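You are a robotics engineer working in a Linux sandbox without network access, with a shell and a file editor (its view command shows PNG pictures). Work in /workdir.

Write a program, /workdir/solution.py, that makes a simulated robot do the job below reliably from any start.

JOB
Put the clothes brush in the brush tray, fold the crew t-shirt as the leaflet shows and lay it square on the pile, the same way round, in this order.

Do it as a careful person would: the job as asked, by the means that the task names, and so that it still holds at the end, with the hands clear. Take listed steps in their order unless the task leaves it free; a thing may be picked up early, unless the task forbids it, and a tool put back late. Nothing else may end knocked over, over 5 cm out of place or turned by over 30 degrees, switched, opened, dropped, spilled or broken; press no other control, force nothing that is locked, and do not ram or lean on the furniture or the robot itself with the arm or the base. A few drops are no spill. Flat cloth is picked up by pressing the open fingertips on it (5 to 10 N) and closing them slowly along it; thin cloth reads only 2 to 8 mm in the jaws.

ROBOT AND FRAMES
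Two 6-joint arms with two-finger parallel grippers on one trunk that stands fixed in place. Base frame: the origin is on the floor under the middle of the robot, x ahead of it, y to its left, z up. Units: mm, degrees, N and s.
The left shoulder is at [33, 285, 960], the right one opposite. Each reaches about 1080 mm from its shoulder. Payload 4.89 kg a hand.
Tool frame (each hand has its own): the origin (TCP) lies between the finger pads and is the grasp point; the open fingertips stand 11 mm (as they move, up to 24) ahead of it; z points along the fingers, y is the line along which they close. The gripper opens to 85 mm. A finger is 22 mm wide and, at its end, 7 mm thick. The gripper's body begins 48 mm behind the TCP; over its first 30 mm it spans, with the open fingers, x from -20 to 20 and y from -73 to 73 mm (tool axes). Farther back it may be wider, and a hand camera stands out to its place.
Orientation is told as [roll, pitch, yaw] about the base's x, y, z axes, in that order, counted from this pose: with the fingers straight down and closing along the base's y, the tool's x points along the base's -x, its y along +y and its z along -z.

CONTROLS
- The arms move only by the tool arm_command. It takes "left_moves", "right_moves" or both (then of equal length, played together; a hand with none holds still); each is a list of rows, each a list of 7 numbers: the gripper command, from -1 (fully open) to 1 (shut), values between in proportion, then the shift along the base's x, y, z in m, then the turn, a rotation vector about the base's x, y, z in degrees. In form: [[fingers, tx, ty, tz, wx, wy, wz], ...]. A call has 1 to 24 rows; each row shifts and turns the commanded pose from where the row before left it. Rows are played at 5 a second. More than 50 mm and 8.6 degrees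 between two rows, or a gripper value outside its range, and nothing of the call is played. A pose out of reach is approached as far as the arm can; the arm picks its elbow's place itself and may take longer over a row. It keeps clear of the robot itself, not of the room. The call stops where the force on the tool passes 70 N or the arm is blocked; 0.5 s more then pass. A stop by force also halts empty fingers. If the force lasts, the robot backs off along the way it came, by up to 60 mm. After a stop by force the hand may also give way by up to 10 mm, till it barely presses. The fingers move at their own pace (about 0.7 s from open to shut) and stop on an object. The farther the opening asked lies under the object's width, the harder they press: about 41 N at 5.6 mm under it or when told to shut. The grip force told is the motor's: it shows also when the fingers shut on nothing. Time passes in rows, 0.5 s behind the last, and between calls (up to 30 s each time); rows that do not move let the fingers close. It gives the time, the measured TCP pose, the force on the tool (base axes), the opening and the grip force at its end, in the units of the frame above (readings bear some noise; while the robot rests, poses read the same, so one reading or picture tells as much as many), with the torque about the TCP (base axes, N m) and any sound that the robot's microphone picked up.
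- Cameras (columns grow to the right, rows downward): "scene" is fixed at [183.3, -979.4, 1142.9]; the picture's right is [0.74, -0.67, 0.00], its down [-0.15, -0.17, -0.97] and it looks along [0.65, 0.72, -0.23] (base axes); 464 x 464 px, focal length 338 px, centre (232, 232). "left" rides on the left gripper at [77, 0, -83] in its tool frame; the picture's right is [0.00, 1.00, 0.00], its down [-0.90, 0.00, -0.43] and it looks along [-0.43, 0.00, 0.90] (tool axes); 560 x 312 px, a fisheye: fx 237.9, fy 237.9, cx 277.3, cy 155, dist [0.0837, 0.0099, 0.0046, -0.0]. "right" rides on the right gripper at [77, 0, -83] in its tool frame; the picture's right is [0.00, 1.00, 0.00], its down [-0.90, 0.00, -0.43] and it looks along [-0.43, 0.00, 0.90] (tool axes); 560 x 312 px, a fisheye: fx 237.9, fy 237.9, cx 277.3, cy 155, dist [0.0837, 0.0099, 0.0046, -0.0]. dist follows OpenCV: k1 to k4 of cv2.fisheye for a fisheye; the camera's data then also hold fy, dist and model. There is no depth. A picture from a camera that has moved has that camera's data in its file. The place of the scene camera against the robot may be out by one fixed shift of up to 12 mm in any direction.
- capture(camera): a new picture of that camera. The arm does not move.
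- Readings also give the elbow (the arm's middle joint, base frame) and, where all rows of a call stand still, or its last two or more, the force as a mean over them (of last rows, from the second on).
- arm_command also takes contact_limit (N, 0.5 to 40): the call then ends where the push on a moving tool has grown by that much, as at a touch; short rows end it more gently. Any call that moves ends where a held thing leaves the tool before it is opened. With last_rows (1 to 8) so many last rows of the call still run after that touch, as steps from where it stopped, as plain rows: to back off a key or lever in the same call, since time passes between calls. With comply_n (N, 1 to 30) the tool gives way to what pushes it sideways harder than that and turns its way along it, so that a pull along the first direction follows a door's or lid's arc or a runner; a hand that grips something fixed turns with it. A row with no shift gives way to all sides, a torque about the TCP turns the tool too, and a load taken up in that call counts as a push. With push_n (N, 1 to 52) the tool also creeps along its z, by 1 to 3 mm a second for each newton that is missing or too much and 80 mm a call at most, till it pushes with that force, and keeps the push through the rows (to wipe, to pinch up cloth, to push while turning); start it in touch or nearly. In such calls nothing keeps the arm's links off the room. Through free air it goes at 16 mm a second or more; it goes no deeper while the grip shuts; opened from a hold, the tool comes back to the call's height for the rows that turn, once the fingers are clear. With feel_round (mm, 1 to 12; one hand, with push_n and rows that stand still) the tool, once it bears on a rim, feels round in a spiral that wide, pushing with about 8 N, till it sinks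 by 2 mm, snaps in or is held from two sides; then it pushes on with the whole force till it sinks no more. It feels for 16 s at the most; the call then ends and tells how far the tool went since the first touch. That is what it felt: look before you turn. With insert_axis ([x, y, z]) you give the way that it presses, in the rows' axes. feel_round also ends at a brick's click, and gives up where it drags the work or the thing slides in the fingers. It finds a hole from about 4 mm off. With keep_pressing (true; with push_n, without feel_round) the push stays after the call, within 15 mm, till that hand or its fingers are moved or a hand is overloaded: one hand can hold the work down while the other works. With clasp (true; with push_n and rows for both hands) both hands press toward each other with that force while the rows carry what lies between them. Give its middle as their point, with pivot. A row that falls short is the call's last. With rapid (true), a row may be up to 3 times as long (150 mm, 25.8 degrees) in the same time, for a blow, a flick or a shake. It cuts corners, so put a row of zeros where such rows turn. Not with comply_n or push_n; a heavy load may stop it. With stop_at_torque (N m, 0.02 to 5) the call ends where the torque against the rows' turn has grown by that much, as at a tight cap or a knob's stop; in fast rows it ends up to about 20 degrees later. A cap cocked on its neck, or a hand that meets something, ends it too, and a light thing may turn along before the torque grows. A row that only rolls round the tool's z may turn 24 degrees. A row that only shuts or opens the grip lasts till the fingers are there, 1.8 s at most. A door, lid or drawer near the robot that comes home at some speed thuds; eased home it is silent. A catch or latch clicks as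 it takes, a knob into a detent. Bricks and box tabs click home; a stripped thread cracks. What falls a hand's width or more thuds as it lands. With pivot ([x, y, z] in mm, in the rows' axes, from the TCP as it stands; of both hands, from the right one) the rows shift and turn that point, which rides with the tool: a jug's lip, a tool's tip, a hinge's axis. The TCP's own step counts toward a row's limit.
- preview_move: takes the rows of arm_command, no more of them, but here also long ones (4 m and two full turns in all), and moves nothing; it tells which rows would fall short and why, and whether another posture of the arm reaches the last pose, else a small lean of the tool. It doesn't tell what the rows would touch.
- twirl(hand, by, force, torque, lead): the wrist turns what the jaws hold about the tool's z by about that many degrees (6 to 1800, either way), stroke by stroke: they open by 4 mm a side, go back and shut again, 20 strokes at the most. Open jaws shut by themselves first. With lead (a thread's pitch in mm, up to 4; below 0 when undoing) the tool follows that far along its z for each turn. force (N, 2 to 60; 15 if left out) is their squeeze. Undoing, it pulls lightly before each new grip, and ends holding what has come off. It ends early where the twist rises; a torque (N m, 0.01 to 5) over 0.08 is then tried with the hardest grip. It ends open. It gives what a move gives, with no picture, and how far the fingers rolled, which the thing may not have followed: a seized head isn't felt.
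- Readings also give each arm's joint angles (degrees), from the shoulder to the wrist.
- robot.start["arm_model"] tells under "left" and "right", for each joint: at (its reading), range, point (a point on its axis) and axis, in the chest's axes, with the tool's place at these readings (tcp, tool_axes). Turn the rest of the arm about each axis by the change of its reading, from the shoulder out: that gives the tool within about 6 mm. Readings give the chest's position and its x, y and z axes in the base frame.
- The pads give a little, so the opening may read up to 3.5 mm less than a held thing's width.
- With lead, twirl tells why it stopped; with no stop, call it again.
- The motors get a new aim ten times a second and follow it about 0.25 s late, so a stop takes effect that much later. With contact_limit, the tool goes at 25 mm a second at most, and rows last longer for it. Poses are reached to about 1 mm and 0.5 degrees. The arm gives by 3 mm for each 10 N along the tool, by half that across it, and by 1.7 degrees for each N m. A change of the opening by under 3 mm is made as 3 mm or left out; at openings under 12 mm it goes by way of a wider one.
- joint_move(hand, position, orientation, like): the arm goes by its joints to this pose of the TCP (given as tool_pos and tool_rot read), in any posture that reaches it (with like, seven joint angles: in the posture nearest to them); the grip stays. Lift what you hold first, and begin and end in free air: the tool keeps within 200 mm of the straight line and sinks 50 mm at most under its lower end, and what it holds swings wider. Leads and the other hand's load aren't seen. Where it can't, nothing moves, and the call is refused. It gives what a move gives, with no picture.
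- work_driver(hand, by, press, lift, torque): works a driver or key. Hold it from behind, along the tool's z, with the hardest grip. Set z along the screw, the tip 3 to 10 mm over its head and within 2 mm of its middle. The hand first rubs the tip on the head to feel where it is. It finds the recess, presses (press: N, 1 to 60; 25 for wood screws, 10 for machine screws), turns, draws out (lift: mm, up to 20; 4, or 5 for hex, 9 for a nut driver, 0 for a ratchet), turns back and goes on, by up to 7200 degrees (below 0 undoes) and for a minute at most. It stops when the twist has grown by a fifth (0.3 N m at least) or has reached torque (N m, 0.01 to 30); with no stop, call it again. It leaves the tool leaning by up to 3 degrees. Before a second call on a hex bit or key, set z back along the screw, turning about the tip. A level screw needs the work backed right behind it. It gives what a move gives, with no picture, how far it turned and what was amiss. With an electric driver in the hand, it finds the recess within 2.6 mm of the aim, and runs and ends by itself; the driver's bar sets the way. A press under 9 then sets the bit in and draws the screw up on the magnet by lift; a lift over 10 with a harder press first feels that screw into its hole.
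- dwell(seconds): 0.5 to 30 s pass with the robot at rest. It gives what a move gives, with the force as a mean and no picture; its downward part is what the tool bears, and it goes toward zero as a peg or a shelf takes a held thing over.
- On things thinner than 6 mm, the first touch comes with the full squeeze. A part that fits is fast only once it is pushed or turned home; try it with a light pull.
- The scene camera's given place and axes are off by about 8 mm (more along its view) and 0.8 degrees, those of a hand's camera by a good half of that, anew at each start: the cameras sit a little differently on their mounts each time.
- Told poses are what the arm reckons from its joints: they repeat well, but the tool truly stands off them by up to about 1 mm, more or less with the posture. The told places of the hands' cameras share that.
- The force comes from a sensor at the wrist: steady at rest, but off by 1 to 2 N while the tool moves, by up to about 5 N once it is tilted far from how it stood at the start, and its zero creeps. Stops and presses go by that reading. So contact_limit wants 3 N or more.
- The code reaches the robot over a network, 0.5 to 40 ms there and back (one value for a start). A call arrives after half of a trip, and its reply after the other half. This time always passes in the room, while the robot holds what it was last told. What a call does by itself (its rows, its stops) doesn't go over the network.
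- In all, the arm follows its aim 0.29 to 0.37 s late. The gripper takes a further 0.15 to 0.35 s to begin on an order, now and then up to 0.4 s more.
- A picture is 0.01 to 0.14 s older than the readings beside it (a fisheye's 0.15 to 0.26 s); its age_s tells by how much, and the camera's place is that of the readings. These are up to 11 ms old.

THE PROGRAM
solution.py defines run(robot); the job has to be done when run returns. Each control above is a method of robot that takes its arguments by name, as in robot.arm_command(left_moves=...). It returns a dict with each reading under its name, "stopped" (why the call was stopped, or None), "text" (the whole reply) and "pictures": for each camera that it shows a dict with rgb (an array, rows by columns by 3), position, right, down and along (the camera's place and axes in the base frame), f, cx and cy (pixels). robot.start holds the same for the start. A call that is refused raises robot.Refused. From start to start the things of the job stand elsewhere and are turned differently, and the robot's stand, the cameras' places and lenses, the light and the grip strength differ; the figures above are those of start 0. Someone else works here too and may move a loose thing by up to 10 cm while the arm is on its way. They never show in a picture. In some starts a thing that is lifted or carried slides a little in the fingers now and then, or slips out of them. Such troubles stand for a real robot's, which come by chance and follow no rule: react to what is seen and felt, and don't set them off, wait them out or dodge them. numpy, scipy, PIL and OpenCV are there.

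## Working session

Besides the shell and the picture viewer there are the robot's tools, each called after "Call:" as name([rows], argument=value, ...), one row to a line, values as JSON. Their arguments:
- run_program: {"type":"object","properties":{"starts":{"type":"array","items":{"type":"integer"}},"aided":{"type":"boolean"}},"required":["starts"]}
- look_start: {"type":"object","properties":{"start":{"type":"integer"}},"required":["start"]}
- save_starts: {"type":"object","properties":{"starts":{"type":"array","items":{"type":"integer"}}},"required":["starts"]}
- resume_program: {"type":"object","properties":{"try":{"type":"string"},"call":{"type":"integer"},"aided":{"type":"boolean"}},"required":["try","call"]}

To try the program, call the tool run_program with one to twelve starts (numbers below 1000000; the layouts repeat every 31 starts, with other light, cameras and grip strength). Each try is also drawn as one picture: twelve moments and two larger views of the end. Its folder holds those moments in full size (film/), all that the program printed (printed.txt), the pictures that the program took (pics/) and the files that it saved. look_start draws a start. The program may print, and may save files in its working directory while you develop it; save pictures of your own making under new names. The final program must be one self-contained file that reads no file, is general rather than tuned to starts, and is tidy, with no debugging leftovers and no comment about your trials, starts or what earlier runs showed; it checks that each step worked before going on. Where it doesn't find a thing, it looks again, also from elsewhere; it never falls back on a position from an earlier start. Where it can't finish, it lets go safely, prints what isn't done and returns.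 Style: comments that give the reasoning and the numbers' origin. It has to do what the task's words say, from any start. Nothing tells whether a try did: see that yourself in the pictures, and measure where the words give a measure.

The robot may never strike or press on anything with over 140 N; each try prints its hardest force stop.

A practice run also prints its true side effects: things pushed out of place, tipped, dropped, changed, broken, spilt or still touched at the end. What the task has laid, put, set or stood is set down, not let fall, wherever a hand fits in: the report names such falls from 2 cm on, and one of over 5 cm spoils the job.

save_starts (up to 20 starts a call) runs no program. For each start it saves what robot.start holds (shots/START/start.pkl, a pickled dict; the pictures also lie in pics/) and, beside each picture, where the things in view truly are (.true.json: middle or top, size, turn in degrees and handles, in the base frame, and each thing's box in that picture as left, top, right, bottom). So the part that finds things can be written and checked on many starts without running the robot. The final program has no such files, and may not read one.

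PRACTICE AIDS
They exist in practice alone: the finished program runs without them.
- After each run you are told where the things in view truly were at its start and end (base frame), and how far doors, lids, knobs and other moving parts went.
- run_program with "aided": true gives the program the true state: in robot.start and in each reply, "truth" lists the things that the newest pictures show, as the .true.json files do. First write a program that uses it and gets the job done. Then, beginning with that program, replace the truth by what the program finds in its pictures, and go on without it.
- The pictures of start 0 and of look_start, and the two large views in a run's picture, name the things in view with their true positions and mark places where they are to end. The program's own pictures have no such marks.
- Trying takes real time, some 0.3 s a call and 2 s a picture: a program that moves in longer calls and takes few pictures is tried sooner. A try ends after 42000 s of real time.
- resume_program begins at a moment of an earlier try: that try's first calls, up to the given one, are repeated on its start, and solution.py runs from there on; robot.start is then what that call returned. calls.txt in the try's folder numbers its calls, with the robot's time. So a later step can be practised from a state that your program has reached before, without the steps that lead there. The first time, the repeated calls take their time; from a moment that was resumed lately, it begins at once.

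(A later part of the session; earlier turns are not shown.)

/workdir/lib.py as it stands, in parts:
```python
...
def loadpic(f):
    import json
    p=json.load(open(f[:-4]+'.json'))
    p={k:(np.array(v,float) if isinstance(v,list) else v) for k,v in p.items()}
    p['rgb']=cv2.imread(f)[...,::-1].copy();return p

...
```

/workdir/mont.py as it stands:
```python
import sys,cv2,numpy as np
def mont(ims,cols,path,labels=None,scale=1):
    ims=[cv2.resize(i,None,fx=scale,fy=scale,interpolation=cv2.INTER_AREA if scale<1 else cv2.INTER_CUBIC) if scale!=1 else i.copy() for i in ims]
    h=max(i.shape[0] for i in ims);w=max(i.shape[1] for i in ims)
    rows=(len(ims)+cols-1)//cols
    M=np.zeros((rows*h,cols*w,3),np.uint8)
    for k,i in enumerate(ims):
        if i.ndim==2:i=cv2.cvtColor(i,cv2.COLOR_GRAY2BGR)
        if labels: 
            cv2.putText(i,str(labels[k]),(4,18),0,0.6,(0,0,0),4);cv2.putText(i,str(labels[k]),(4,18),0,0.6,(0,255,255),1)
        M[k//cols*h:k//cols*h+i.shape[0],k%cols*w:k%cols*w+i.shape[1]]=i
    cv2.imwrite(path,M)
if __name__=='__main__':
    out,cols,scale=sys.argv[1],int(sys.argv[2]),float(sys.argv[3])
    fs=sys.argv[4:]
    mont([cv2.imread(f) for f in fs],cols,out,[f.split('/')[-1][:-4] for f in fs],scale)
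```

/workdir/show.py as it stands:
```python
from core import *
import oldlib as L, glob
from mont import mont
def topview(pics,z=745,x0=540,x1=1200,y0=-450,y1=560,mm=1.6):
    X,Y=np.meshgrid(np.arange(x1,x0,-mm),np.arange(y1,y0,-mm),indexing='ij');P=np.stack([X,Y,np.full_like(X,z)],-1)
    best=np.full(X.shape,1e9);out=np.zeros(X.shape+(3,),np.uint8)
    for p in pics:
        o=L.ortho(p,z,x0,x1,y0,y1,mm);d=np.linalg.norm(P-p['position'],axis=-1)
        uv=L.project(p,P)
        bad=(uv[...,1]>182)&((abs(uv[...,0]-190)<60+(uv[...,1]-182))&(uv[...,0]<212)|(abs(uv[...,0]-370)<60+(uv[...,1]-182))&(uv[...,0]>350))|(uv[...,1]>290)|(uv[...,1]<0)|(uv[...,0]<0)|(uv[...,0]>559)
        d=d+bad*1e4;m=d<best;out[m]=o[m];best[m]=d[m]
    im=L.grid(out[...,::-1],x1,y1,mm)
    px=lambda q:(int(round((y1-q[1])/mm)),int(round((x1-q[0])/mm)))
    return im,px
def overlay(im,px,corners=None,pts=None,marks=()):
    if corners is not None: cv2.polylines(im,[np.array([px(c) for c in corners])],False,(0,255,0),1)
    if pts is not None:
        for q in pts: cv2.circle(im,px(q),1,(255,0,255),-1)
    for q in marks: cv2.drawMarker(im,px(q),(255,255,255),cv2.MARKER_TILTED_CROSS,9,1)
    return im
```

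```bash
cd /workdir; for s in 0 7 19 24; do echo == $s; grep -v "truth" runs/012_start$s/log.txt | tail -5 | cut -c1-200; tail -2 runs/012_start$s/calls.txt | cut -c1-400; done; echo; grep -v truth runs/012_start14/log.txt | cut -c1-190 | tail -n +12
```

```text
== 0
neck [1053.3   59.9] 1.319197816511473
  press t=93.3 real=555 l:[984.9 215.5 745.6] F[0.2, 0.0, 2.1] gap 40.4/0.3 r:[950.3 -80.4 767.1] F[0.1, -1.6, 0.2] gap 40.0/0.1 
  press t=94.1 real=614 l:[984.9 215.4 745.6] F[-0.1, -0.2, 2.5] gap 40.4/1.1 r:[950.3 -80.4 766.9] F[0.7, -1.6, 0.7] gap 40.0/0.1 
  press t=94.9 real=687 l:[985.  215.4 745.5] F[-0.8, 0.3, 3.8] gap 40.4/0.4 r:[950.3 -80.4 767. ] F[0.6, -1.5, 0.6] gap 40.0/0.1 
Not done: the controller broke the call off; the robot may have moved
65 94.1 s arm_command
66 94.9 s arm_command
== 7
pile [ 842.5 -511.6] 6.5500962020351405
neck [1045.4   59.8] 1.445888069735441
  press t=99.0 real=481 l:[977.7 214.2 745.3] F[-0.2, 0.4, 2.2] gap 39.9/0.1 r:[942.7 -80.7 769.4] F[-1.0, 1.2, 0.6] gap 39.7/0.0 
  press t=99.9 real=560 l:[977.8 214.1 745.1] F[-0.7, 0.4, 5.8] gap 40.3/0.5 r:[942.7 -80.7 769.8] F[-1.1, 1.0, 0.9] gap 39.7/0.1 
Not done: the controller broke the call off; the robot may have moved
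66 99.0 s arm_command
67 99.9 s arm_command
== 19
pile [ 860.5 -487.2] -2.918306682657984
neck [1046.7  102.7] 1.4242706805549203
  press t=94.9 real=475 l:[979.3 258.2 745.1] F[-1.1, -0.2, 1.2] gap 40.0/0.4 r:[944.8 -38.4 768. ] F[0.3, 1.1, 1.9] gap 39.6/0.0 
  press t=95.8 real=564 l:[979.4 258.2 744.7] F[-1.4, -0.4, 4.6] gap 40.0/0.7 r:[944.8 -38.4 768.1] F[0.2, 0.8, 1.7] gap 39.6/0.0 
Not done: the controller broke the call off; the robot may have moved
64 94.9 s arm_command
65 95.8 s arm_command
== 24
pile [ 865.2 -386.6] -0.5671643233105252
neck [1050.   208.6] 1.514170333932897
  press t=93.1 real=495 l:[981.6 362.7 745. ] F[0.1, 0.5, 4.0] gap 40.3/0.3 r:[948.4  68.7 767.9] F[0.1, -0.9, -0.1] gap 40.0/0.1 
  press t=93.8 real=579 l:[981.6 362.7 744.8] F[0.0, 0.2, 6.7] gap 40.7/0.4 r:[948.3  68.6 768.2] F[0.1, -1.2, 0.1] gap 40.0/0.0 
Not done: the controller broke the call off; the robot may have moved
66 93.1 s arm_command
67 93.8 s arm_command

tray [678.1 414.9] 84.0938491821289 [191.2 103.9] brush (array([675.4, 409.8, 775. ]), 83.6598129272461)
tray grip t=70.4 real=274 l:[687.3 502.7 749.7] F[-0.1, -0.2, -0.2] gap 2.8/30.4 r:[ 559.8 -620.5 1079.5] F[0.4, 0.4, -0.3] gap 85.0/0.0 
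tray [677.2 657.7] 84.0938491821289 [180.  104.3] brush (array([675.6, 657.9, 775. ]), 84.2894058227539)
pile [ 870.9 -429.4] 7.625770707337793
neck [1053.9  158.4] 0.983272512101053
  press t=92.8 real=504 l:[987.2 314.7 745.2] F[-1.8, 1.6, 5.2] gap 39.9/1.0 r:[950.7  19.3 767.8] F[-0.3, -1.0, -0.7] gap 39.9/0.2 
  shut t=95.9 real=865 l:[987.5 314.2 746.9] F[0.7, 0.7, 7.4] gap 3.5/34.7 r:[950.4  19.2 768.1] F[-0.4, -0.9, -0.7] gap 2.4/34.8 
  pinched t=97.2 real=998 l:[986.9 314.1 757.5] F[-0.2, 0.3, -0.1] gap 3.5/35.4 r:[950.3  19.1 781.7] F[-0.1, 0.0, -1.1] gap 2.4/34.8 
up t=100.7 real=1185 l:[ 599.8  346.8 1125.4] F[-0.7, -1.4, -0.1] gap 3.5/34.6 r:[ 600.5 -178.5 1187.5] F[0.5, 0.2, -1.4] gap 2.4/34.6 
hang span 585.0 tension 0.9 t=102.6 real=1253 l:[ 449.6  386.5 1125.8] F[0.0, -1.3, -0.3] gap 3.5/34.7 r:[ 449.9 -198.5 1188.4] F[-0.2, 0.6, -1.3] gap 2.4/34.6 
hang span 595.0 tension 1.1 t=103.5 real=1283 l:[ 449.6  396.7 1125.6] F[-0.4, -1.3, -0.4] gap 3.5/34.7 r:[ 450.  -198.1 1188.1] F[0.2, 0.8, -1.0] gap 2.4/34.6 
hang span 605.0 tension 1.8 t=104.5 real=1314 l:[ 449.6  406.7 1125.8] F[-0.1, -2.2, -1.0] gap 3.5/35.2 r:[ 449.9 -198.1 1188.1] F[0.1, 1.4, -1.2] gap 2.4/35.0 
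hang span 615.0 tension 2.2 t=105.4 real=1353 l:[ 449.8  416.5 1125.7] F[-0.6, -2.4, -0.9] gap 3.5/35.1 r:[ 449.9 -197.9 1188.1] F[0.0, 2.0, -1.3] gap 2.4/34.7 
edge t=108.7 real=1475 l:[639.1 416.9 780.3] F[-0.9, -1.7, -0.6] gap 3.5/34.7 r:[ 701.4 -197.7  781.3] F[-0.9, 1.9, -1.0] gap 2.4/35.2 
far t=112.1 real=1626 l:[1087.5  418.   758.4] F[-1.2, -1.4, 0.6] gap 3.5/34.9 r:[1049.8 -197.6  757.7] F[-0.5, 1.5, -1.0] gap 2.4/34.8 
  before letting go t=114.2 real=1728 l:[1087.6  418.4  759.1] F[-1.5, -0.5, 1.1] gap 3.5/34.6 r:[ 920.  -176.3  762. ] F[0.4, 1.6, -0.5] gap 2.4/34.8 
  guess [ 955.   503.    80.7  140.   140.  -248.   677.     0.     0. ]
  FIT   [ 953.4  482.5   81.9  159.7  138.2 -239.4  686.6    4.4   -5.1] seen 0.87 good 0.81 pics 
  measured t=119.5 real=1832 l:[ 690.4  443.9 1192.5] F[-0.9, -0.2, 0.0] gap 85.0/0.1 r:[ 689.8  -87.9 1194.6] F[-0.1, 0.2, -0.6] gap 84.7/0.0 
== fold_near_side
  sleeve [-301.   151.3] corner [-210.4  666.6] near -128.0 -143.77865682192464
  press t=124.2 real=1868 l:[634.7 375.3 741.7] F[-1.9, -1.1, 8.5] gap 39.9/0.8 r:[ 651.2 -146.6  742. ] F[-0.3, 0.1, 3.9] gap 40.2/0.4 
  press t=125.1 real=1905 l:[634.7 375.3 741.7] F[-2.1, -0.6, 7.8] gap 39.9/0.9 r:[ 651.4 -146.6  741.8] F[-0.7, -0.4, 6.5] gap 40.9/0.7 
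  shut t=130.8 real=2145 l:[635.3 375.5 743.3] F[0.0, -1.1, 9.5] gap 3.8/5.9 r:[ 651.9 -146.9  743.9] F[1.7, -0.7, 9.5] gap 3.8/10.2 
  pinched t=132.1 real=2200 l:[634.5 375.3 752.8] F[-0.1, -0.9, -0.1] gap 3.5/3.8 r:[ 650.2 -146.2  752.5] F[0.7, -0.1, -0.7] gap 3.8/9.9 
  before letting go t=135.2 real=2340 l:[940.4 323.7 762. ] F[-0.7, -0.9, 0.5] gap 3.5/4.4 r:[ 753.5 -165.   764.8] F[0.1, 0.4, 0.4] gap 3.5/9.4 
  guess [ 953.4  482.5   81.9  159.7  138.2 -128.  -143.8  686.6  686.6]
  FIT   [ 951.6  476.    81.1  152.9  134.  -135.6 -146.9  679.5  686. ] seen 0.99 good 0.97 pics 
  measured t=140.3 real=2410 l:[ 691.1  423.7 1193.1] F[-0.8, -0.5, 0.3] gap 84.7/0.0 r:[ 691.2 -110.5 1194.8] F[0.1, 0.0, -0.7] gap 84.7/0.1 
== draw_near
  press t=144.3 real=2441 l:[825.4 410.2 743.8] F[-0.8, -0.6, 7.8] gap 39.9/0.2 r:[ 726.2 -148.4  744.7] F[-1.1, 0.0, 5.5] gap 40.2/0.9 
  shut t=148.1 real=2683 l:[823.2 392.3 745.2] F[-0.7, -0.4, 11.1] gap 4.5/35.5 r:[ 729.4 -130.7  746.6] F[0.4, -0.5, 9.4] gap 3.8/34.8 
  pinched t=149.4 real=2749 l:[821.9 392.4 749.7] F[0.2, -0.7, -0.4] gap 3.8/34.5 r:[ 728.8 -130.6  751.4] F[0.3, 0.1, -0.6] gap 3.5/34.9 
  before letting go t=151.3 real=2836 l:[647.  369.1 749.6] F[0.7, 0.2, 0.4] gap 3.8/34.7 r:[ 647.8 -162.3  751.9] F[0.4, 0.4, 0.1] gap 3.5/34.9 
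  guess [ 751.6  474.3   91.3  152.9  134.  -135.6 -146.9  679.5  686. ]
  FIT   [ 756.1  472.5   92.3  150.3  134.9 -131.8 -149.5  678.5  671.5] seen 0.98 good 0.88 pics 
  measured t=156.2 real=2911 l:[ 690.9  414.6 1193.6] F[-0.2, -0.4, -0.1] gap 84.7/0.0 r:[ 690.  -124.5 1195.4] F[-0.2, -0.1, -1.1] gap 85.0/0.0 
== fold_hem
  press t=162.4 real=2946 l:[ 659.4 -174.   743.9] F[-1.6, 0.4, 6.3] gap 40.2/0.4 r:[ 890.  -172.6  745.5] F[-1.1, -0.3, 4.9] gap 39.9/0.1 
  shut t=164.9 real=3059 l:[ 659.9 -174.6  745.7] F[-2.4, -1.1, 9.1] gap 6.3/28.2 r:[ 889.9 -172.1  746.2] F[0.2, 0.4, 7.2] gap 3.8/35.2 
  pinched t=166.2 real=3114 l:[ 659.5 -173.9  754.2] F[-0.4, 0.6, -0.4] gap 6.3/27.5 r:[ 889.4 -172.3  756.6] F[-0.5, 0.6, -0.4] gap 3.8/34.8 
  drag 140
dragged t=168.2 real=3190 l:[ 663.5 -295.5  805.8] F[-0.4, 0.0, -0.5] gap 6.3/27.7 r:[ 893.7 -294.4  808. ] F[-0.3, 0.1, -0.9] gap 3.5/35.2 
apex t=171.0 real=3295 l:[661.8  31.4 939.6] F[-0.6, -1.9, -0.4] gap 6.3/27.5 r:[891.4  41.3 941.4] F[-1.3, -0.5, -0.9] gap 3.5/35.0 
  before letting go t=173.3 real=3386 l:[660.6 214.8 771.6] F[0.4, -2.7, 0.8] gap 6.3/27.1 r:[889.5 229.3 774.1] F[-1.7, -1.7, -0.8] gap 3.5/34.8 
  guess [ 761.6  332.7   92.3  150.3  142.6 -131.8 -140.6  362.   362. ]
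  FIT   [ 769.4  334.7   93.8  150.6  154.1 -134.  -152.4  354.9  351.3] seen 1.0 good 0.97 pics 
  measured t=179.7 real=3476 l:[ 689.9  274.2 1193.3] F[-0.6, -0.4, 0.2] gap 84.7/0.1 r:[ 689.5 -266.5 1196.1] F[-0.4, 0.6, -0.5] gap 85.0/0.1 
== turn_over
  press t=184.4 real=3549 l:[914.8  22.9 750.7] F[-2.3, 1.1, 10.5] gap 40.2/1.7 r:[668.5   8.4 748.1] F[-0.3, -0.6, 8.5] gap 40.2/0.6 
  shut t=190.1 real=3891 l:[915.1  22.5 752.3] F[-1.3, 1.5, 13.0] gap 6.3/9.3 r:[668.9   9.2 750.5] F[-0.4, 0.4, 12.6] gap 7.7/30.4 
  pinched t=192.1 real=4004 l:[913.9  22.3 757.9] F[-0.6, 0.3, 1.1] gap 3.1/34.1 r:[667.9   8.  758.2] F[0.3, 0.7, -0.4] gap 7.3/29.5 
  lay offset 165 45
hanging t=195.3 real=4122 l:[ 904.9  174.8 1125.7] F[-1.1, -0.2, -0.9] gap 3.1/35.3 r:[ 657.8  155.9 1127.7] F[-0.1, 0.1, -1.7] gap 7.3/28.6 
turned t=201.2 real=4684 l:[ 967.9 -126.2 1127.1] F[-1.2, -1.3, 1.0] gap 3.1/35.0 r:[ 999.6 -373.9 1127.5] F[-0.3, 0.8, -1.7] gap 6.3/26.5 
  before letting go t=204.6 real=4950 l:[ 640.2 -170.2  770. ] F[-1.4, -0.9, 1.6] gap 2.8/34.8 r:[ 671.9 -416.7  810. ] F[0.7, 0.3, -1.0] gap 6.3/25.2 
   !off left  [ 690.2   60.  1195. ] [649.6 -64.5 993.1]
   !off right  [ 832.2 -492.  1092.2] [ 716.9 -434.6  957.1]
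  guess [ 973.9 -249.1    7.6  138.5  157.  -146.  -149.5  351.3  354.9]
  FIT   [ 983.9 -221.1   15.1  138.5  157.  -147.8 -147.5  365.4  362.4] 0.5069767441860465
== slide
  slide [  62.6 -160.8] grip 123.74629081612704 176.51106719662317
   !off right  [ 845.7 -386.6  812.5] [ 718.8 -431.9  955.5]
  press t=218.2 real=5206 l:[ 650.3   39.8 1104.8] F[-1.3, 0.1, 0.4] gap 85.0/0.0 r:[ 846.6 -387.9  784.1] F[-0.9, -3.3, 4.2] gap 67.2/2.2 
  press t=219.1 real=5231 l:[ 650.3   39.8 1104.8] F[-1.4, -0.1, 0.5] gap 85.0/0.1 r:[ 846.5 -387.7  783.6] F[-1.3, -2.8, 4.4] gap 67.2/1.8 
  press t=220.0 real=5259 l:[ 650.3   39.8 1104.8] F[-1.3, 0.3, 0.3] gap 85.0/0.1 r:[ 846.3 -388.   782.2] F[0.1, -3.5, 4.5] gap 67.5/2.6 
  press t=220.9 real=5289 l:[ 650.3   39.8 1104.8] F[-1.3, -0.1, 0.0] gap 85.0/0.1 r:[ 846.4 -388.1  780.8] F[-0.3, -3.1, 4.8] gap 67.5/1.5 
  press t=221.8 real=5320 l:[ 650.3   39.9 1104.8] F[-1.4, 0.0, 0.3] gap 85.0/0.2 r:[ 846.3 -387.3  780.6] F[-0.3, -3.0, 5.0] gap 67.5/2.2 
   !off right  [ 845.7 -386.6  778.1] [ 846.3 -383.7  791.9]
  shut t=225.1 real=5458 l:[ 649.8   40.5 1105.7] F[-1.3, -0.1, 0.2] gap 85.0/0.0 r:[ 846.3 -383.7  791.9] F[-7.8, 6.9, 26.1] gap 7.7/24.4 
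  pinched t=226.4 real=5519 l:[ 649.8   40.5 1105.7] F[-1.4, 0.3, 0.6] gap 85.0/0.0 r:[ 846.2 -384.8  791.8] F[-5.7, 10.7, 26.1] gap 7.7/24.6 
   !off right  [ 891.6 -543.3  803. ] [ 849.1 -390.9  791.7]
  before letting go t=228.4 real=5617 l:[ 649.8   40.5 1105.6] F[-1.1, 0.0, 0.4] gap 85.0/0.1 r:[ 849.1 -390.9  791.7] F[-5.1, 11.5, 24.9] gap 7.7/24.8 
   !off right  [ 829.7 -401.   866. ] [ 830.7 -404.5  853.6]
   !off left  [ 690.2   60.  1105. ] [ 653.6   41.4 1105.1]
   !off right  [ 862.  -488.  1092.2] [ 830.7 -404.4  853.6]
   !off right  [ 435.8 -487.6  860. ] [ 498.2 -472.   859.7]
tray [677.6 658.7] 84.05313110351562 [180.  103.2] brush (array([675.8, 655.6, 775. ]), 83.6598129272461)
tray grip t=250.2 real=5798 l:[686.9 747.4 749.7] F[-0.6, -0.8, 0.1] gap 2.8/29.7 r:[ 559.8 -619.7 1079.7] F[0.0, -0.4, -0.3] gap 85.0/0.0 
tray [678.7 414.5] 84.14398956298828 [191.7 104. ] brush (array([675.9, 408.3, 775. ]), 83.2901611328125)
```

```bash
cd /workdir
ls runs/012_start14/pics/*.png | xargs -n1 basename | tr '\n' ' '; for s in 1 2 11 9 10 6; do echo == $s; grep "FIT\|==\|!off\|Not\|pinched" runs/012_start$s/log.txt | tail -n +3 | cut -c1-175; done
```

```text
000_left.png 000_right.png 000_scene.png 002_left.png 003_right.png 006_left.png 007_right.png 009_left.png 010_right.png 012_left.png 013_right.png 015_left.png 016_right.png 020_right.png 033_left.png 034_right.png 039_left.png 047_left.png 057_left.png 065_left.png 068_left.png 069_right.png 071_right.png 074_left.png 075_right.png 077_left.png 084_left.png 085_right.png 086_scene.png 088_scene.png 093_left.png 094_right.png 095_scene.png 097_scene.png 099_scene.png 101_left.png 102_right.png 103_scene.png 106_left.png 107_right.png 108_scene.png 115_left.png 116_right.png 117_scene.png 119_left.png 120_right.png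 121_scene.png 124_left.png 125_right.png 126_scene.png 132_left.png 133_right.png 134_scene.png 136_left.png 137_right.png 138_scene.png 141_left.png 142_right.png 143_scene.png 150_left.png 151_right.png 152_scene.png 154_scene.png 156_scene.png 158_left.png 159_right.png 160_scene.png 164_left.png 165_right.png 166_scene.png 172_left.png 173_right.png 174_scene.png 176_left.png 177_right.png 178_scene.png 181_scene.png 183_left.png 184_right.png 185_scene.png 189_left.png 190_right.png 191_scene.png 203_right.png 204_scene.png 207_left.png 208_scene.png 209_right.png 210_scene.png 213_left.png 214_right.png 215_scene.png 218_right.png 222_left.png 230_left.png == 1
  pinched t=102.5 real=1067 l:[979.7 310.3 755.6] F[0.2, -0.1, 0.0] gap 3.7/10.1 r:[944.4  15.2 782. ] F[0.7, 0.1, -0.1] gap 3.0/36.6 
  FIT   [ 934.7  511.8   82.7  137.1  139.9 -234.7  682.7    3.1   -6.3] seen 0.87 good 0.8 pics 
== fold_near_side
  pinched t=138.0 real=2188 l:[621.6 381.9 755.9] F[0.6, -0.1, 0.0] gap 3.3/37.1 r:[637.6 -89.7 755.2] F[0.2, 0.1, 0.0] gap 3.7/11.7 
  FIT   [ 933.6  505.    82.4  134.7  141.5 -133.3 -169.   674.7  675.8] seen 0.95 good 0.91 pics 
== draw_near
  FIT   [ 756.9  502.4   92.   135.7  142.1 -137.9 -165.9  676.7  672.3] seen 0.98 good 0.96 pics 
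== fold_hem
  pinched t=172.1 real=3138 l:[ 668.4 -157.8  754.1] F[0.4, 0.3, -0.2] gap 6.3/15.4 r:[ 867.8 -152.3  755.4] F[0.1, 0.5, 0.1] gap 4.4/6.3 
   !off left  [667.9  52.5 940. ] [ 671.3 -147.7  908.4]
   !off right  [867.7  61.1 940. ] [ 869.7 -130.7  916.2]
   !off left  [665.  243.2 772. ] [ 669.8 -115.   897. ]
   !off right  [864.7 254.8 772. ] [ 870.  -129.2  915.6]
  FIT   [ 756.1  375.2   90.4  133.6  140.1 -137.8 -153.3  361.9  361.6] seen 0.69 good 0.69 pics 
== turn_over
   !off left  [832.5  37.9 752.7] [856.   37.7 742.1]
   !off right  [671.1  37.  753.2] [660.1  37.2 742.5]
  pinched t=190.4 real=3542 l:[856.   37.7 742.1] F[0.8, 0.3, 4.8] gap 50.3/1.4 r:[660.1  37.2 742.5] F[-1.9, -0.3, 5.7] gap 50.7/0.6 
   !off left  [ 855.   188.2 1144.7] [853.9  74.6 813.7]
   !off right  [ 659.1  186.8 1144.7] [660.2  57.  782.4]
  FIT   [ 892.9 -230.3   -6.3  133.5  148.9 -138.  -144.5  361.6  361.9] 0.11214953271028037
== slide
   !off right  [ 410.  -356.5  860. ] [ 464.6 -370.6  889.2]
== 2
  pinched t=95.7 real=741 l:[980.8 416.3 755.7] F[-0.6, -0.4, -0.7] gap 3.7/29.6 r:[948.1 119.1 783.9] F[0.4, -2.0, -0.4] gap 2.2/30.2 
  FIT   [ 976.7  599.3   79.8  126.9  140.2 -235.3  681.7   10.8   -5.1] seen 0.92 good 0.86 pics 
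== fold_near_side
  pinched t=131.5 real=2090 l:[635.3 501.  753.3] F[0.7, 0.3, -0.5] gap 3.3/29.7 r:[657.8 -15.3 751.6] F[-0.5, -0.5, -0.8] gap 3.7/9.1 
  FIT   [ 972.6  595.    79.2  123.7  137.  -153.9 -136.7  677.   681.3] seen 1.0 good 0.98 pics 
== draw_near
  FIT   [ 779.4  597.5   88.5  121.3  139.  -156.3 -141.8  679.   680.3] seen 0.99 good 0.98 pics 
== fold_hem
   !off left  [674.8 -61.2 755.1] [661.  -60.8 743.6]
   !off right  [847.5 -64.6 752.9] [858.1 -65.7 744. ]
  pinched t=163.2 real=2923 l:[661.  -60.8 743.6] F[-1.4, 1.2, 5.2] gap 40.7/1.1 r:[858.1 -65.7 744. ] F[2.5, 0.0, 4.9] gap 40.7/0.4 
   !off left  [654.2  76.4 940. ] [ 655.1 -122.5  909.1]
   !off right  [851.3  70.7 940. ] [ 850.7 -118.3  913.8]
   !off left  [653.4 272.9 772. ] [655.1 -89.5 897.5]
   !off right  [850.5 266.6 772. ] [ 850.7 -114.3  911.9]
  FIT   [ 779.8  376.8   87.9  120.8  130.1 -154.  -149.4  362.   362. ] seen 0.52 good 0.52 pics 
== turn_over
  pinched t=189.5 real=3457 l:[869.   55.6 748.7] F[0.5, 0.7, 0.5] gap 7.8/12.0 r:[648.5  63.6 749.4] F[0.6, -0.5, 0.4] gap 6.7/17.5 
  FIT   [ 930.5 -328.   -10.4  140.6  135.1 -133.  -142.5  360.3  361.9] 0.1650943396226415
== slide
  pinched t=223.4 real=5000 l:[ 651.5   39.7 1107.6] F[-0.5, 0.5, -0.8] gap 84.7/0.0 r:[ 824.1 -403.2  791.1] F[-0.8, 1.5, 0.8] gap 5.9/21.7 
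   !off right  [ 417.7 -275.4  860. ] [ 437.  -281.7  871.9]
== 11
  pinched t=104.9 real=1171 l:[984.1 415.1 755.9] F[-0.7, 0.3, 0.4] gap 3.1/12.8 r:[949.3 118.4 783.1] F[-0.1, 0.3, -2.1] gap 2.5/44.0 
  FIT   [ 925.7  599.1   84.   160.9  151.4 -242.1  689.7    2.5   -5. ] seen 0.86 good 0.82 pics 
== fold_near_side
  pinched t=140.0 real=2252 l:[621.6 468.2 757.2] F[-0.6, 1.2, -0.1] gap 3.1/44.2 r:[633.9 -14.1 755.6] F[0.1, 0.8, -1.1] gap 4.3/13.0 
  FIT   [ 926.4  593.2   83.7  157.   149.7 -121.6 -151.6  681.4  683.3] seen 0.96 good 0.92 pics 
== draw_near
  pinched t=160.0 real=2843 l:[812.7 504.  751.2] F[-0.1, -0.4, 0.2] gap 3.1/44.1 r:[726.9 -19.4 749. ] F[-0.1, 0.3, -0.1] gap 2.8/8.6 
  FIT   [ 747.9  585.2   93.2  155.4  150.4 -119.3 -154.3  677.7  668.2] seen 0.95 good 0.78 pics 
== fold_hem
  pinched t=182.9 real=3335 l:[656.1 -59.4 754.4] F[-0.1, -0.2, 0.1] gap 4.0/13.1 r:[907.5 -56.2 754.8] F[0.7, 0.5, -0.6] gap 3.7/13.3 
  FIT   [ 782.7  312.1   93.1  158.2  165.4 -127.  -146.8  366.4  374.2] seen 0.99 good 0.89 pics 
== turn_over
  pinched t=211.7 real=4246 l:[900.  -22.4 760.3] F[-0.7, 0.7, -0.4] gap 6.5/35.3 r:[720.8 -41.1 756.3] F[0.0, -0.1, 0.0] gap 6.8/26.2 
   !off left  [ 892.5  121.4 1153.3] [896.3  51.1 903.3]
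   !off right  [ 712.4  111.8 1153.3] [716.3  37.7 901.7]
  FIT   [ 988.8 -218.7    9.3  139.5  159.5 -145.  -153.4  376.4  366.5] 0.33783783783783783
== slide
  pinched t=243.5 real=5530 l:[ 650.3   39.6 1105.7] F[-0.2, 0.5, 0.4] gap 85.2/0.1 r:[ 865.1 -356.6  792.6] F[-0.3, 0.7, -1.0] gap 1.9/43.4 
   !off right  [ 435.  -445.2  860. ] [ 479.8 -439.5  885.7]
== 9
  pinched t=97.9 real=1041 l:[978.4 266.1 756.7] F[0.1, -1.3, -1.6] gap 4.4/10.1 r:[942.2 -29.4 781.9] F[-0.4, 1.5, -0.1] gap 2.3/42.8 
  FIT   [ 917.7  453.2   84.2  158.9  156.2 -230.3  689.7    2.7   -5.3] seen 0.86 good 0.85 pics 
== fold_near_side
  pinched t=134.0 real=2182 l:[633.7 345.5 752.6] F[-0.8, -0.4, 0.0] gap 2.3/6.4 r:[ 648.7 -193.2  752.1] F[0.5, 0.9, -0.6] gap 4.0/10.9 
  FIT   [ 907.4  448.2   83.6  158.   155.5 -143.3 -128.2  681.8  686.6] seen 0.99 good 0.95 pics 
== draw_near
  FIT   [ 767.3  444.2   89.8  156.4  157.4 -144.1 -129.3  681.8  685.2] seen 0.99 good 0.97 pics 
== fold_hem
  pinched t=167.9 real=3040 l:[ 660.7 -211.4  755.6] F[-0.1, -0.3, -1.0] gap 4.0/13.3 r:[ 893.7 -210.7  755.6] F[0.1, 0.8, -0.5] gap 7.1/21.3 
  FIT   [ 774.7  337.    89.7  155.2  172.4 -141.5 -141.3  361.   366.5] seen 0.99 good 0.96 pics 
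== turn_over
  pinched t=194.2 real=3926 l:[879.1   1.  759. ] F[-1.5, -0.3, 0.0] gap 8.0/40.9 r:[697.4  -5.8 755.7] F[1.1, -0.1, 0.3] gap 8.0/38.6 
   !off left  [ 880.3  146.8 1146.8] [879.   63.  878.9]
   !off right  [ 698.6  147.6 1146.8] [697.5  56.  873.6]
  FIT   [ 917.8 -249.6    7.3  152.7  152.4 -144.5 -160.6  364.8  358.8] 0.21621621621621623
== slide
   !off right stopped in row 4 (right hand): the held thing left the tool; the commanded pose is now the [ 803.  -393.8  786.1] [ 803.7 -394.1  784.8]
  pinched t=224.1 real=5306 l:[ 651.2   38.3 1105.8] F[-0.8, -0.2, -0.5] gap 85.3/0.0 r:[ 803.7 -394.1  784.8] F[0.1, 0.4, -0.4] gap 0.0/31.1 stopped in row 4 (right hand): th
   !off right stopped in row 3 (right hand): the held thing left the tool; the commanded pose is now the [ 803.  -393.8  784.9] [ 802.5 -393.6  783.5]
  pinched t=234.5 real=5536 l:[ 651.3   38.2 1105.7] F[-0.5, 0.1, 0.0] gap 85.3/0.0 r:[ 802.5 -393.6  783.5] F[0.6, 0.3, -0.3] gap 0.0/34.1 stopped in row 3 (right hand): the 
Not done: the cloth would not come up
== 10
  pinched t=104.3 real=1070 l:[1026.8  311.9  754.2] F[-0.1, 0.1, -0.7] gap 4.5/6.6 r:[993.   15.9 783.4] F[-0.7, 1.3, -1.6] gap 2.8/31.5 
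   !off left stopped in row 14 (right hand): the arm was blocked (forearm on something outside); the co [1136.   467.2  761. ] [1119.8  467.3  761. ]
   !off right stopped in row 14 (right hand): the arm was blocked (forearm on something outside); the co [1098.  -159.8  758. ] [1085.7 -157.3  760.3]
  FIT   [1012.8  535.8   80.5  133.2  141.9 -235.   688.7    7.     3.7] seen 0.9 good 0.89 pics 
== fold_near_side
  pinched t=141.1 real=2197 l:[683.7 431.  752.8] F[-0.4, 0.4, -0.5] gap 3.5/9.6 r:[700.5 -89.7 752.1] F[0.0, 0.9, -0.7] gap 4.0/6.5 
  FIT   [ 999.7  531.3   80.   135.8  142.  -142.7 -134.4  685.1  684.6] seen 1.0 good 0.99 pics 
== draw_near
  pinched t=157.8 real=2656 l:[875.1 469.4 748.9] F[-0.6, 0.5, -0.2] gap 3.5/31.7 r:[784.2 -91.6 750.2] F[0.1, 0.8, -0.1] gap 6.5/31.5 
  FIT   [ 839.   526.9   88.6  138.9  140.8 -140.5 -135.8  683.6  679.4] seen 1.0 good 0.98 pics 
== fold_hem
  pinched t=180.3 real=3180 l:[ 714.9 -119.4  754. ] F[-0.5, 0.6, -0.5] gap 2.5/8.4 r:[ 937.7 -130.   753. ] F[-0.6, 0.7, 0.4] gap 5.2/31.8 
  FIT   [ 868.2  268.3   87.4  153.9  151.9 -157.7 -143.   352.2  371. ] seen 0.94 good 0.86 pics 
== turn_over
   !off left  [975.9 -52.  780.3] [953.6 -26.8 856.2]
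   !off right  [740.4 -60.3 773.5] [737.5 -84.5 853.2]
   !off left  [975.9 -52.  750.3] [956.4 -29.9 842.9]
   !off right  [740.4 -60.3 743.5] [737.5 -85.  853. ]
  pinched t=206.4 real=3647 l:[956.7 -29.1 843.1] F[0.5, 1.0, 0.1] gap 0.0/24.1 r:[737.7 -85.2 853.3] F[-1.1, 0.3, 0.3] gap 0.0/23.2 
   !off left stopped in row 1 (left hand): the arm was blocked (arm near the other arm); the commanded  [975.9 -52.  780.3] [956.8 -29.1 843.1]
   !off right stopped in row 1 (left hand): the arm was blocked (arm near the other arm); the commanded  [740.4 -60.3 773.5] [737.7 -85.1 853.4]
   !off left stopped in row 1 (left hand): the arm was blocked (arm near the other arm); the commanded  [975.9 -52.  750.3] [956.7 -29.3 843.1]
   !off right stopped in row 1 (left hand): the arm was blocked (arm near the other arm); the commanded  [740.4 -60.3 743.5] [737.7 -85.1 853.6]
  pinched t=215.2 real=3674 l:[956.6 -29.3 843.2] F[0.1, 0.8, 0.1] gap 0.0/25.8 r:[737.5 -85.3 854. ] F[-0.8, 0.3, -0.3] gap 0.0/24.4 
Not done: the cloth would not come up
== 6
  pinched t=100.3 real=859 l:[1030.2  364.9  757. ] F[-0.8, -1.2, -0.8] gap 4.1/22.7 r:[995.   68.9 784.4] F[0.1, -0.9, -1.0] gap 2.9/22.8 
   !off left stopped in row 14 (right hand): the arm was blocked (forearm on something outside); the co [1133.   495.4  761. ] [1117.2  494.8  760.7]
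   !off right stopped in row 14 (right hand): the arm was blocked (forearm on something outside); the co [1095.  -131.6  758. ] [1083.4 -133.3  759.8]
  FIT   [1010.6  569.6   80.9  140.7  147.2 -238.5  692.6    7.6    0.8] seen 0.88 good 0.83 pics 
== fold_near_side
  pinched t=132.0 real=1968 l:[669.9 440.6 756.9] F[0.1, 0.6, -0.9] gap 3.5/23.2 r:[688.5 -31.5 756.9] F[0.2, -0.2, -0.8] gap 4.1/23.0 
  FIT   [1011.1  564.1   80.4  135.7  146.4 -131.4 -148.4  683.8  687.1] seen 0.91 good 0.89 pics 
== draw_near
  pinched t=154.6 real=2683 l:[883.  481.5 750. ] F[0.1, -0.2, -0.2] gap 3.2/22.9 r:[779.4 -42.5 746.6] F[-0.1, 0.1, -0.2] gap 0.0/15.1 
  pinched t=161.7 real=2958 l:[883.2 481.1 750.3] F[0.3, -0.6, 0.4] gap 3.2/23.0 r:[775.6 -59.9 746.6] F[-0.6, -0.7, -0.7] gap 0.0/18.2 
Not done: the cloth would not come up
```

View /workdir/runs/012_start14/film.png

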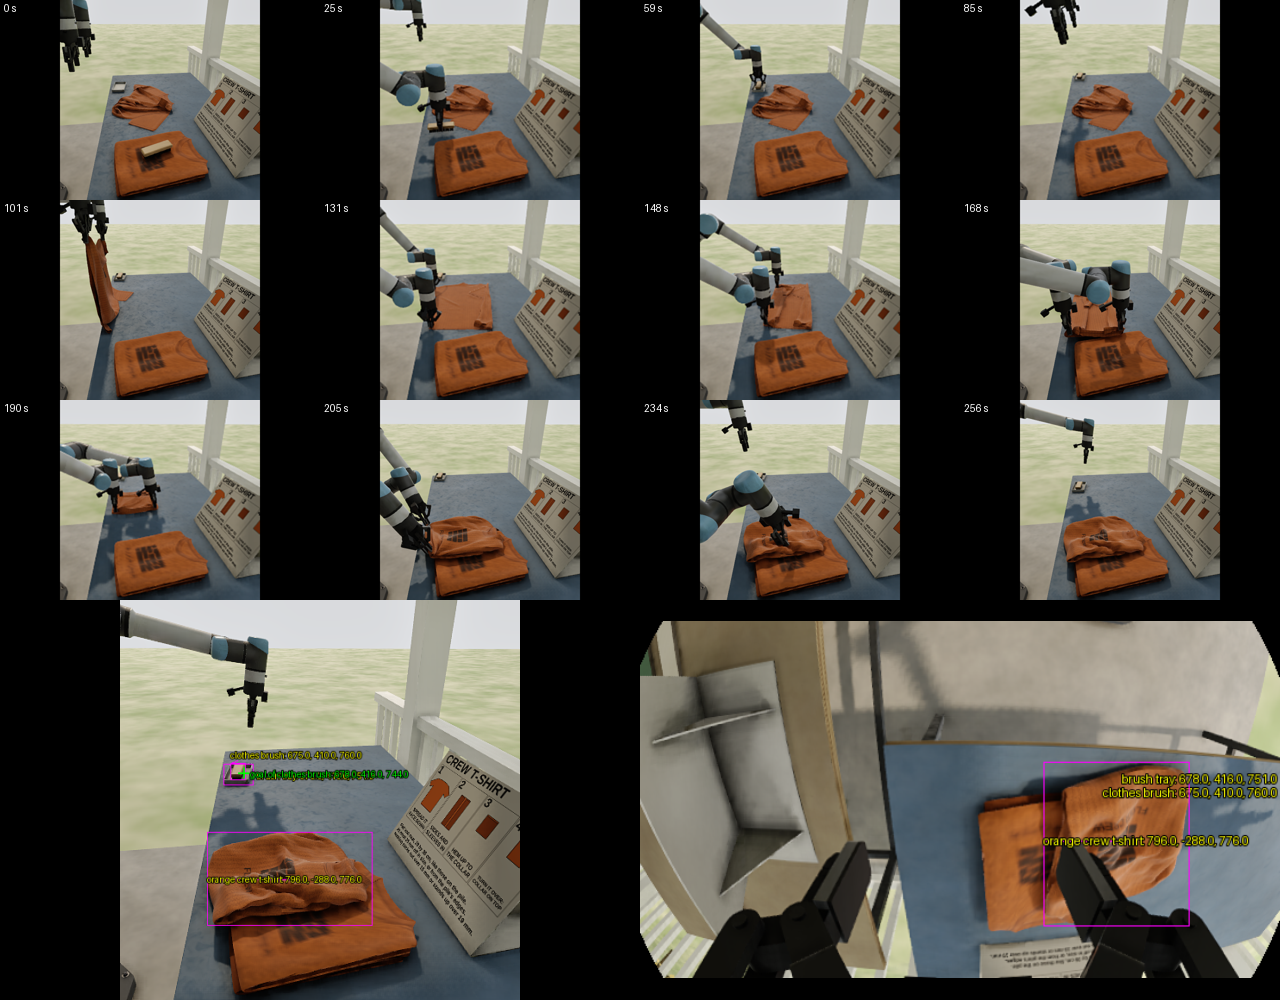

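```bash
cd /workdir; cat > steps.py <<'E'
# top views after each measured step:  steps.py RUN out starts...
import sys,glob,json
from show import topview,overlay,mont,L
import numpy as np,cv2
def pairs(r):
    fs=sorted(glob.glob(r+'/pics/*.png'));out=[]
    for a,b,c in zip(fs,fs[1:],fs[2:]):
        if a.endswith('left.png') and b.endswith('right.png') and c.endswith('scene.png') and '000' not in a:
            if json.load(open(a[:-4]+'.json'))['position'][2]>1270: out.append((a,b))
    return out
if __name__=='__main__':
    run,out=sys.argv[1:3];ims=[];lab=[]
    for s in sys.argv[3:]:
        r=f'runs/{run}_start{s}';ps=pairs(r)[:4]
        for k in range(4):
            if k>=len(ps): ims.append(np.zeros((10,10,3),np.uint8));lab.append('');continue
            D=[L.loadpic(f) for f in ps[k]];y=(D[0]['position'][1]+D[1]['position'][1])/2
            im,px=topview(D,748,590,1190,y-400,y+420,1.75);ims.append(im);lab.append(f'{s}/{k}')
    mont(ims,4,out,lab)
E
python3 steps.py 012 v/a.png 14 9 11 10; python3 steps.py 012 v/b.png 1 2 6
```

```text
(no output)
```

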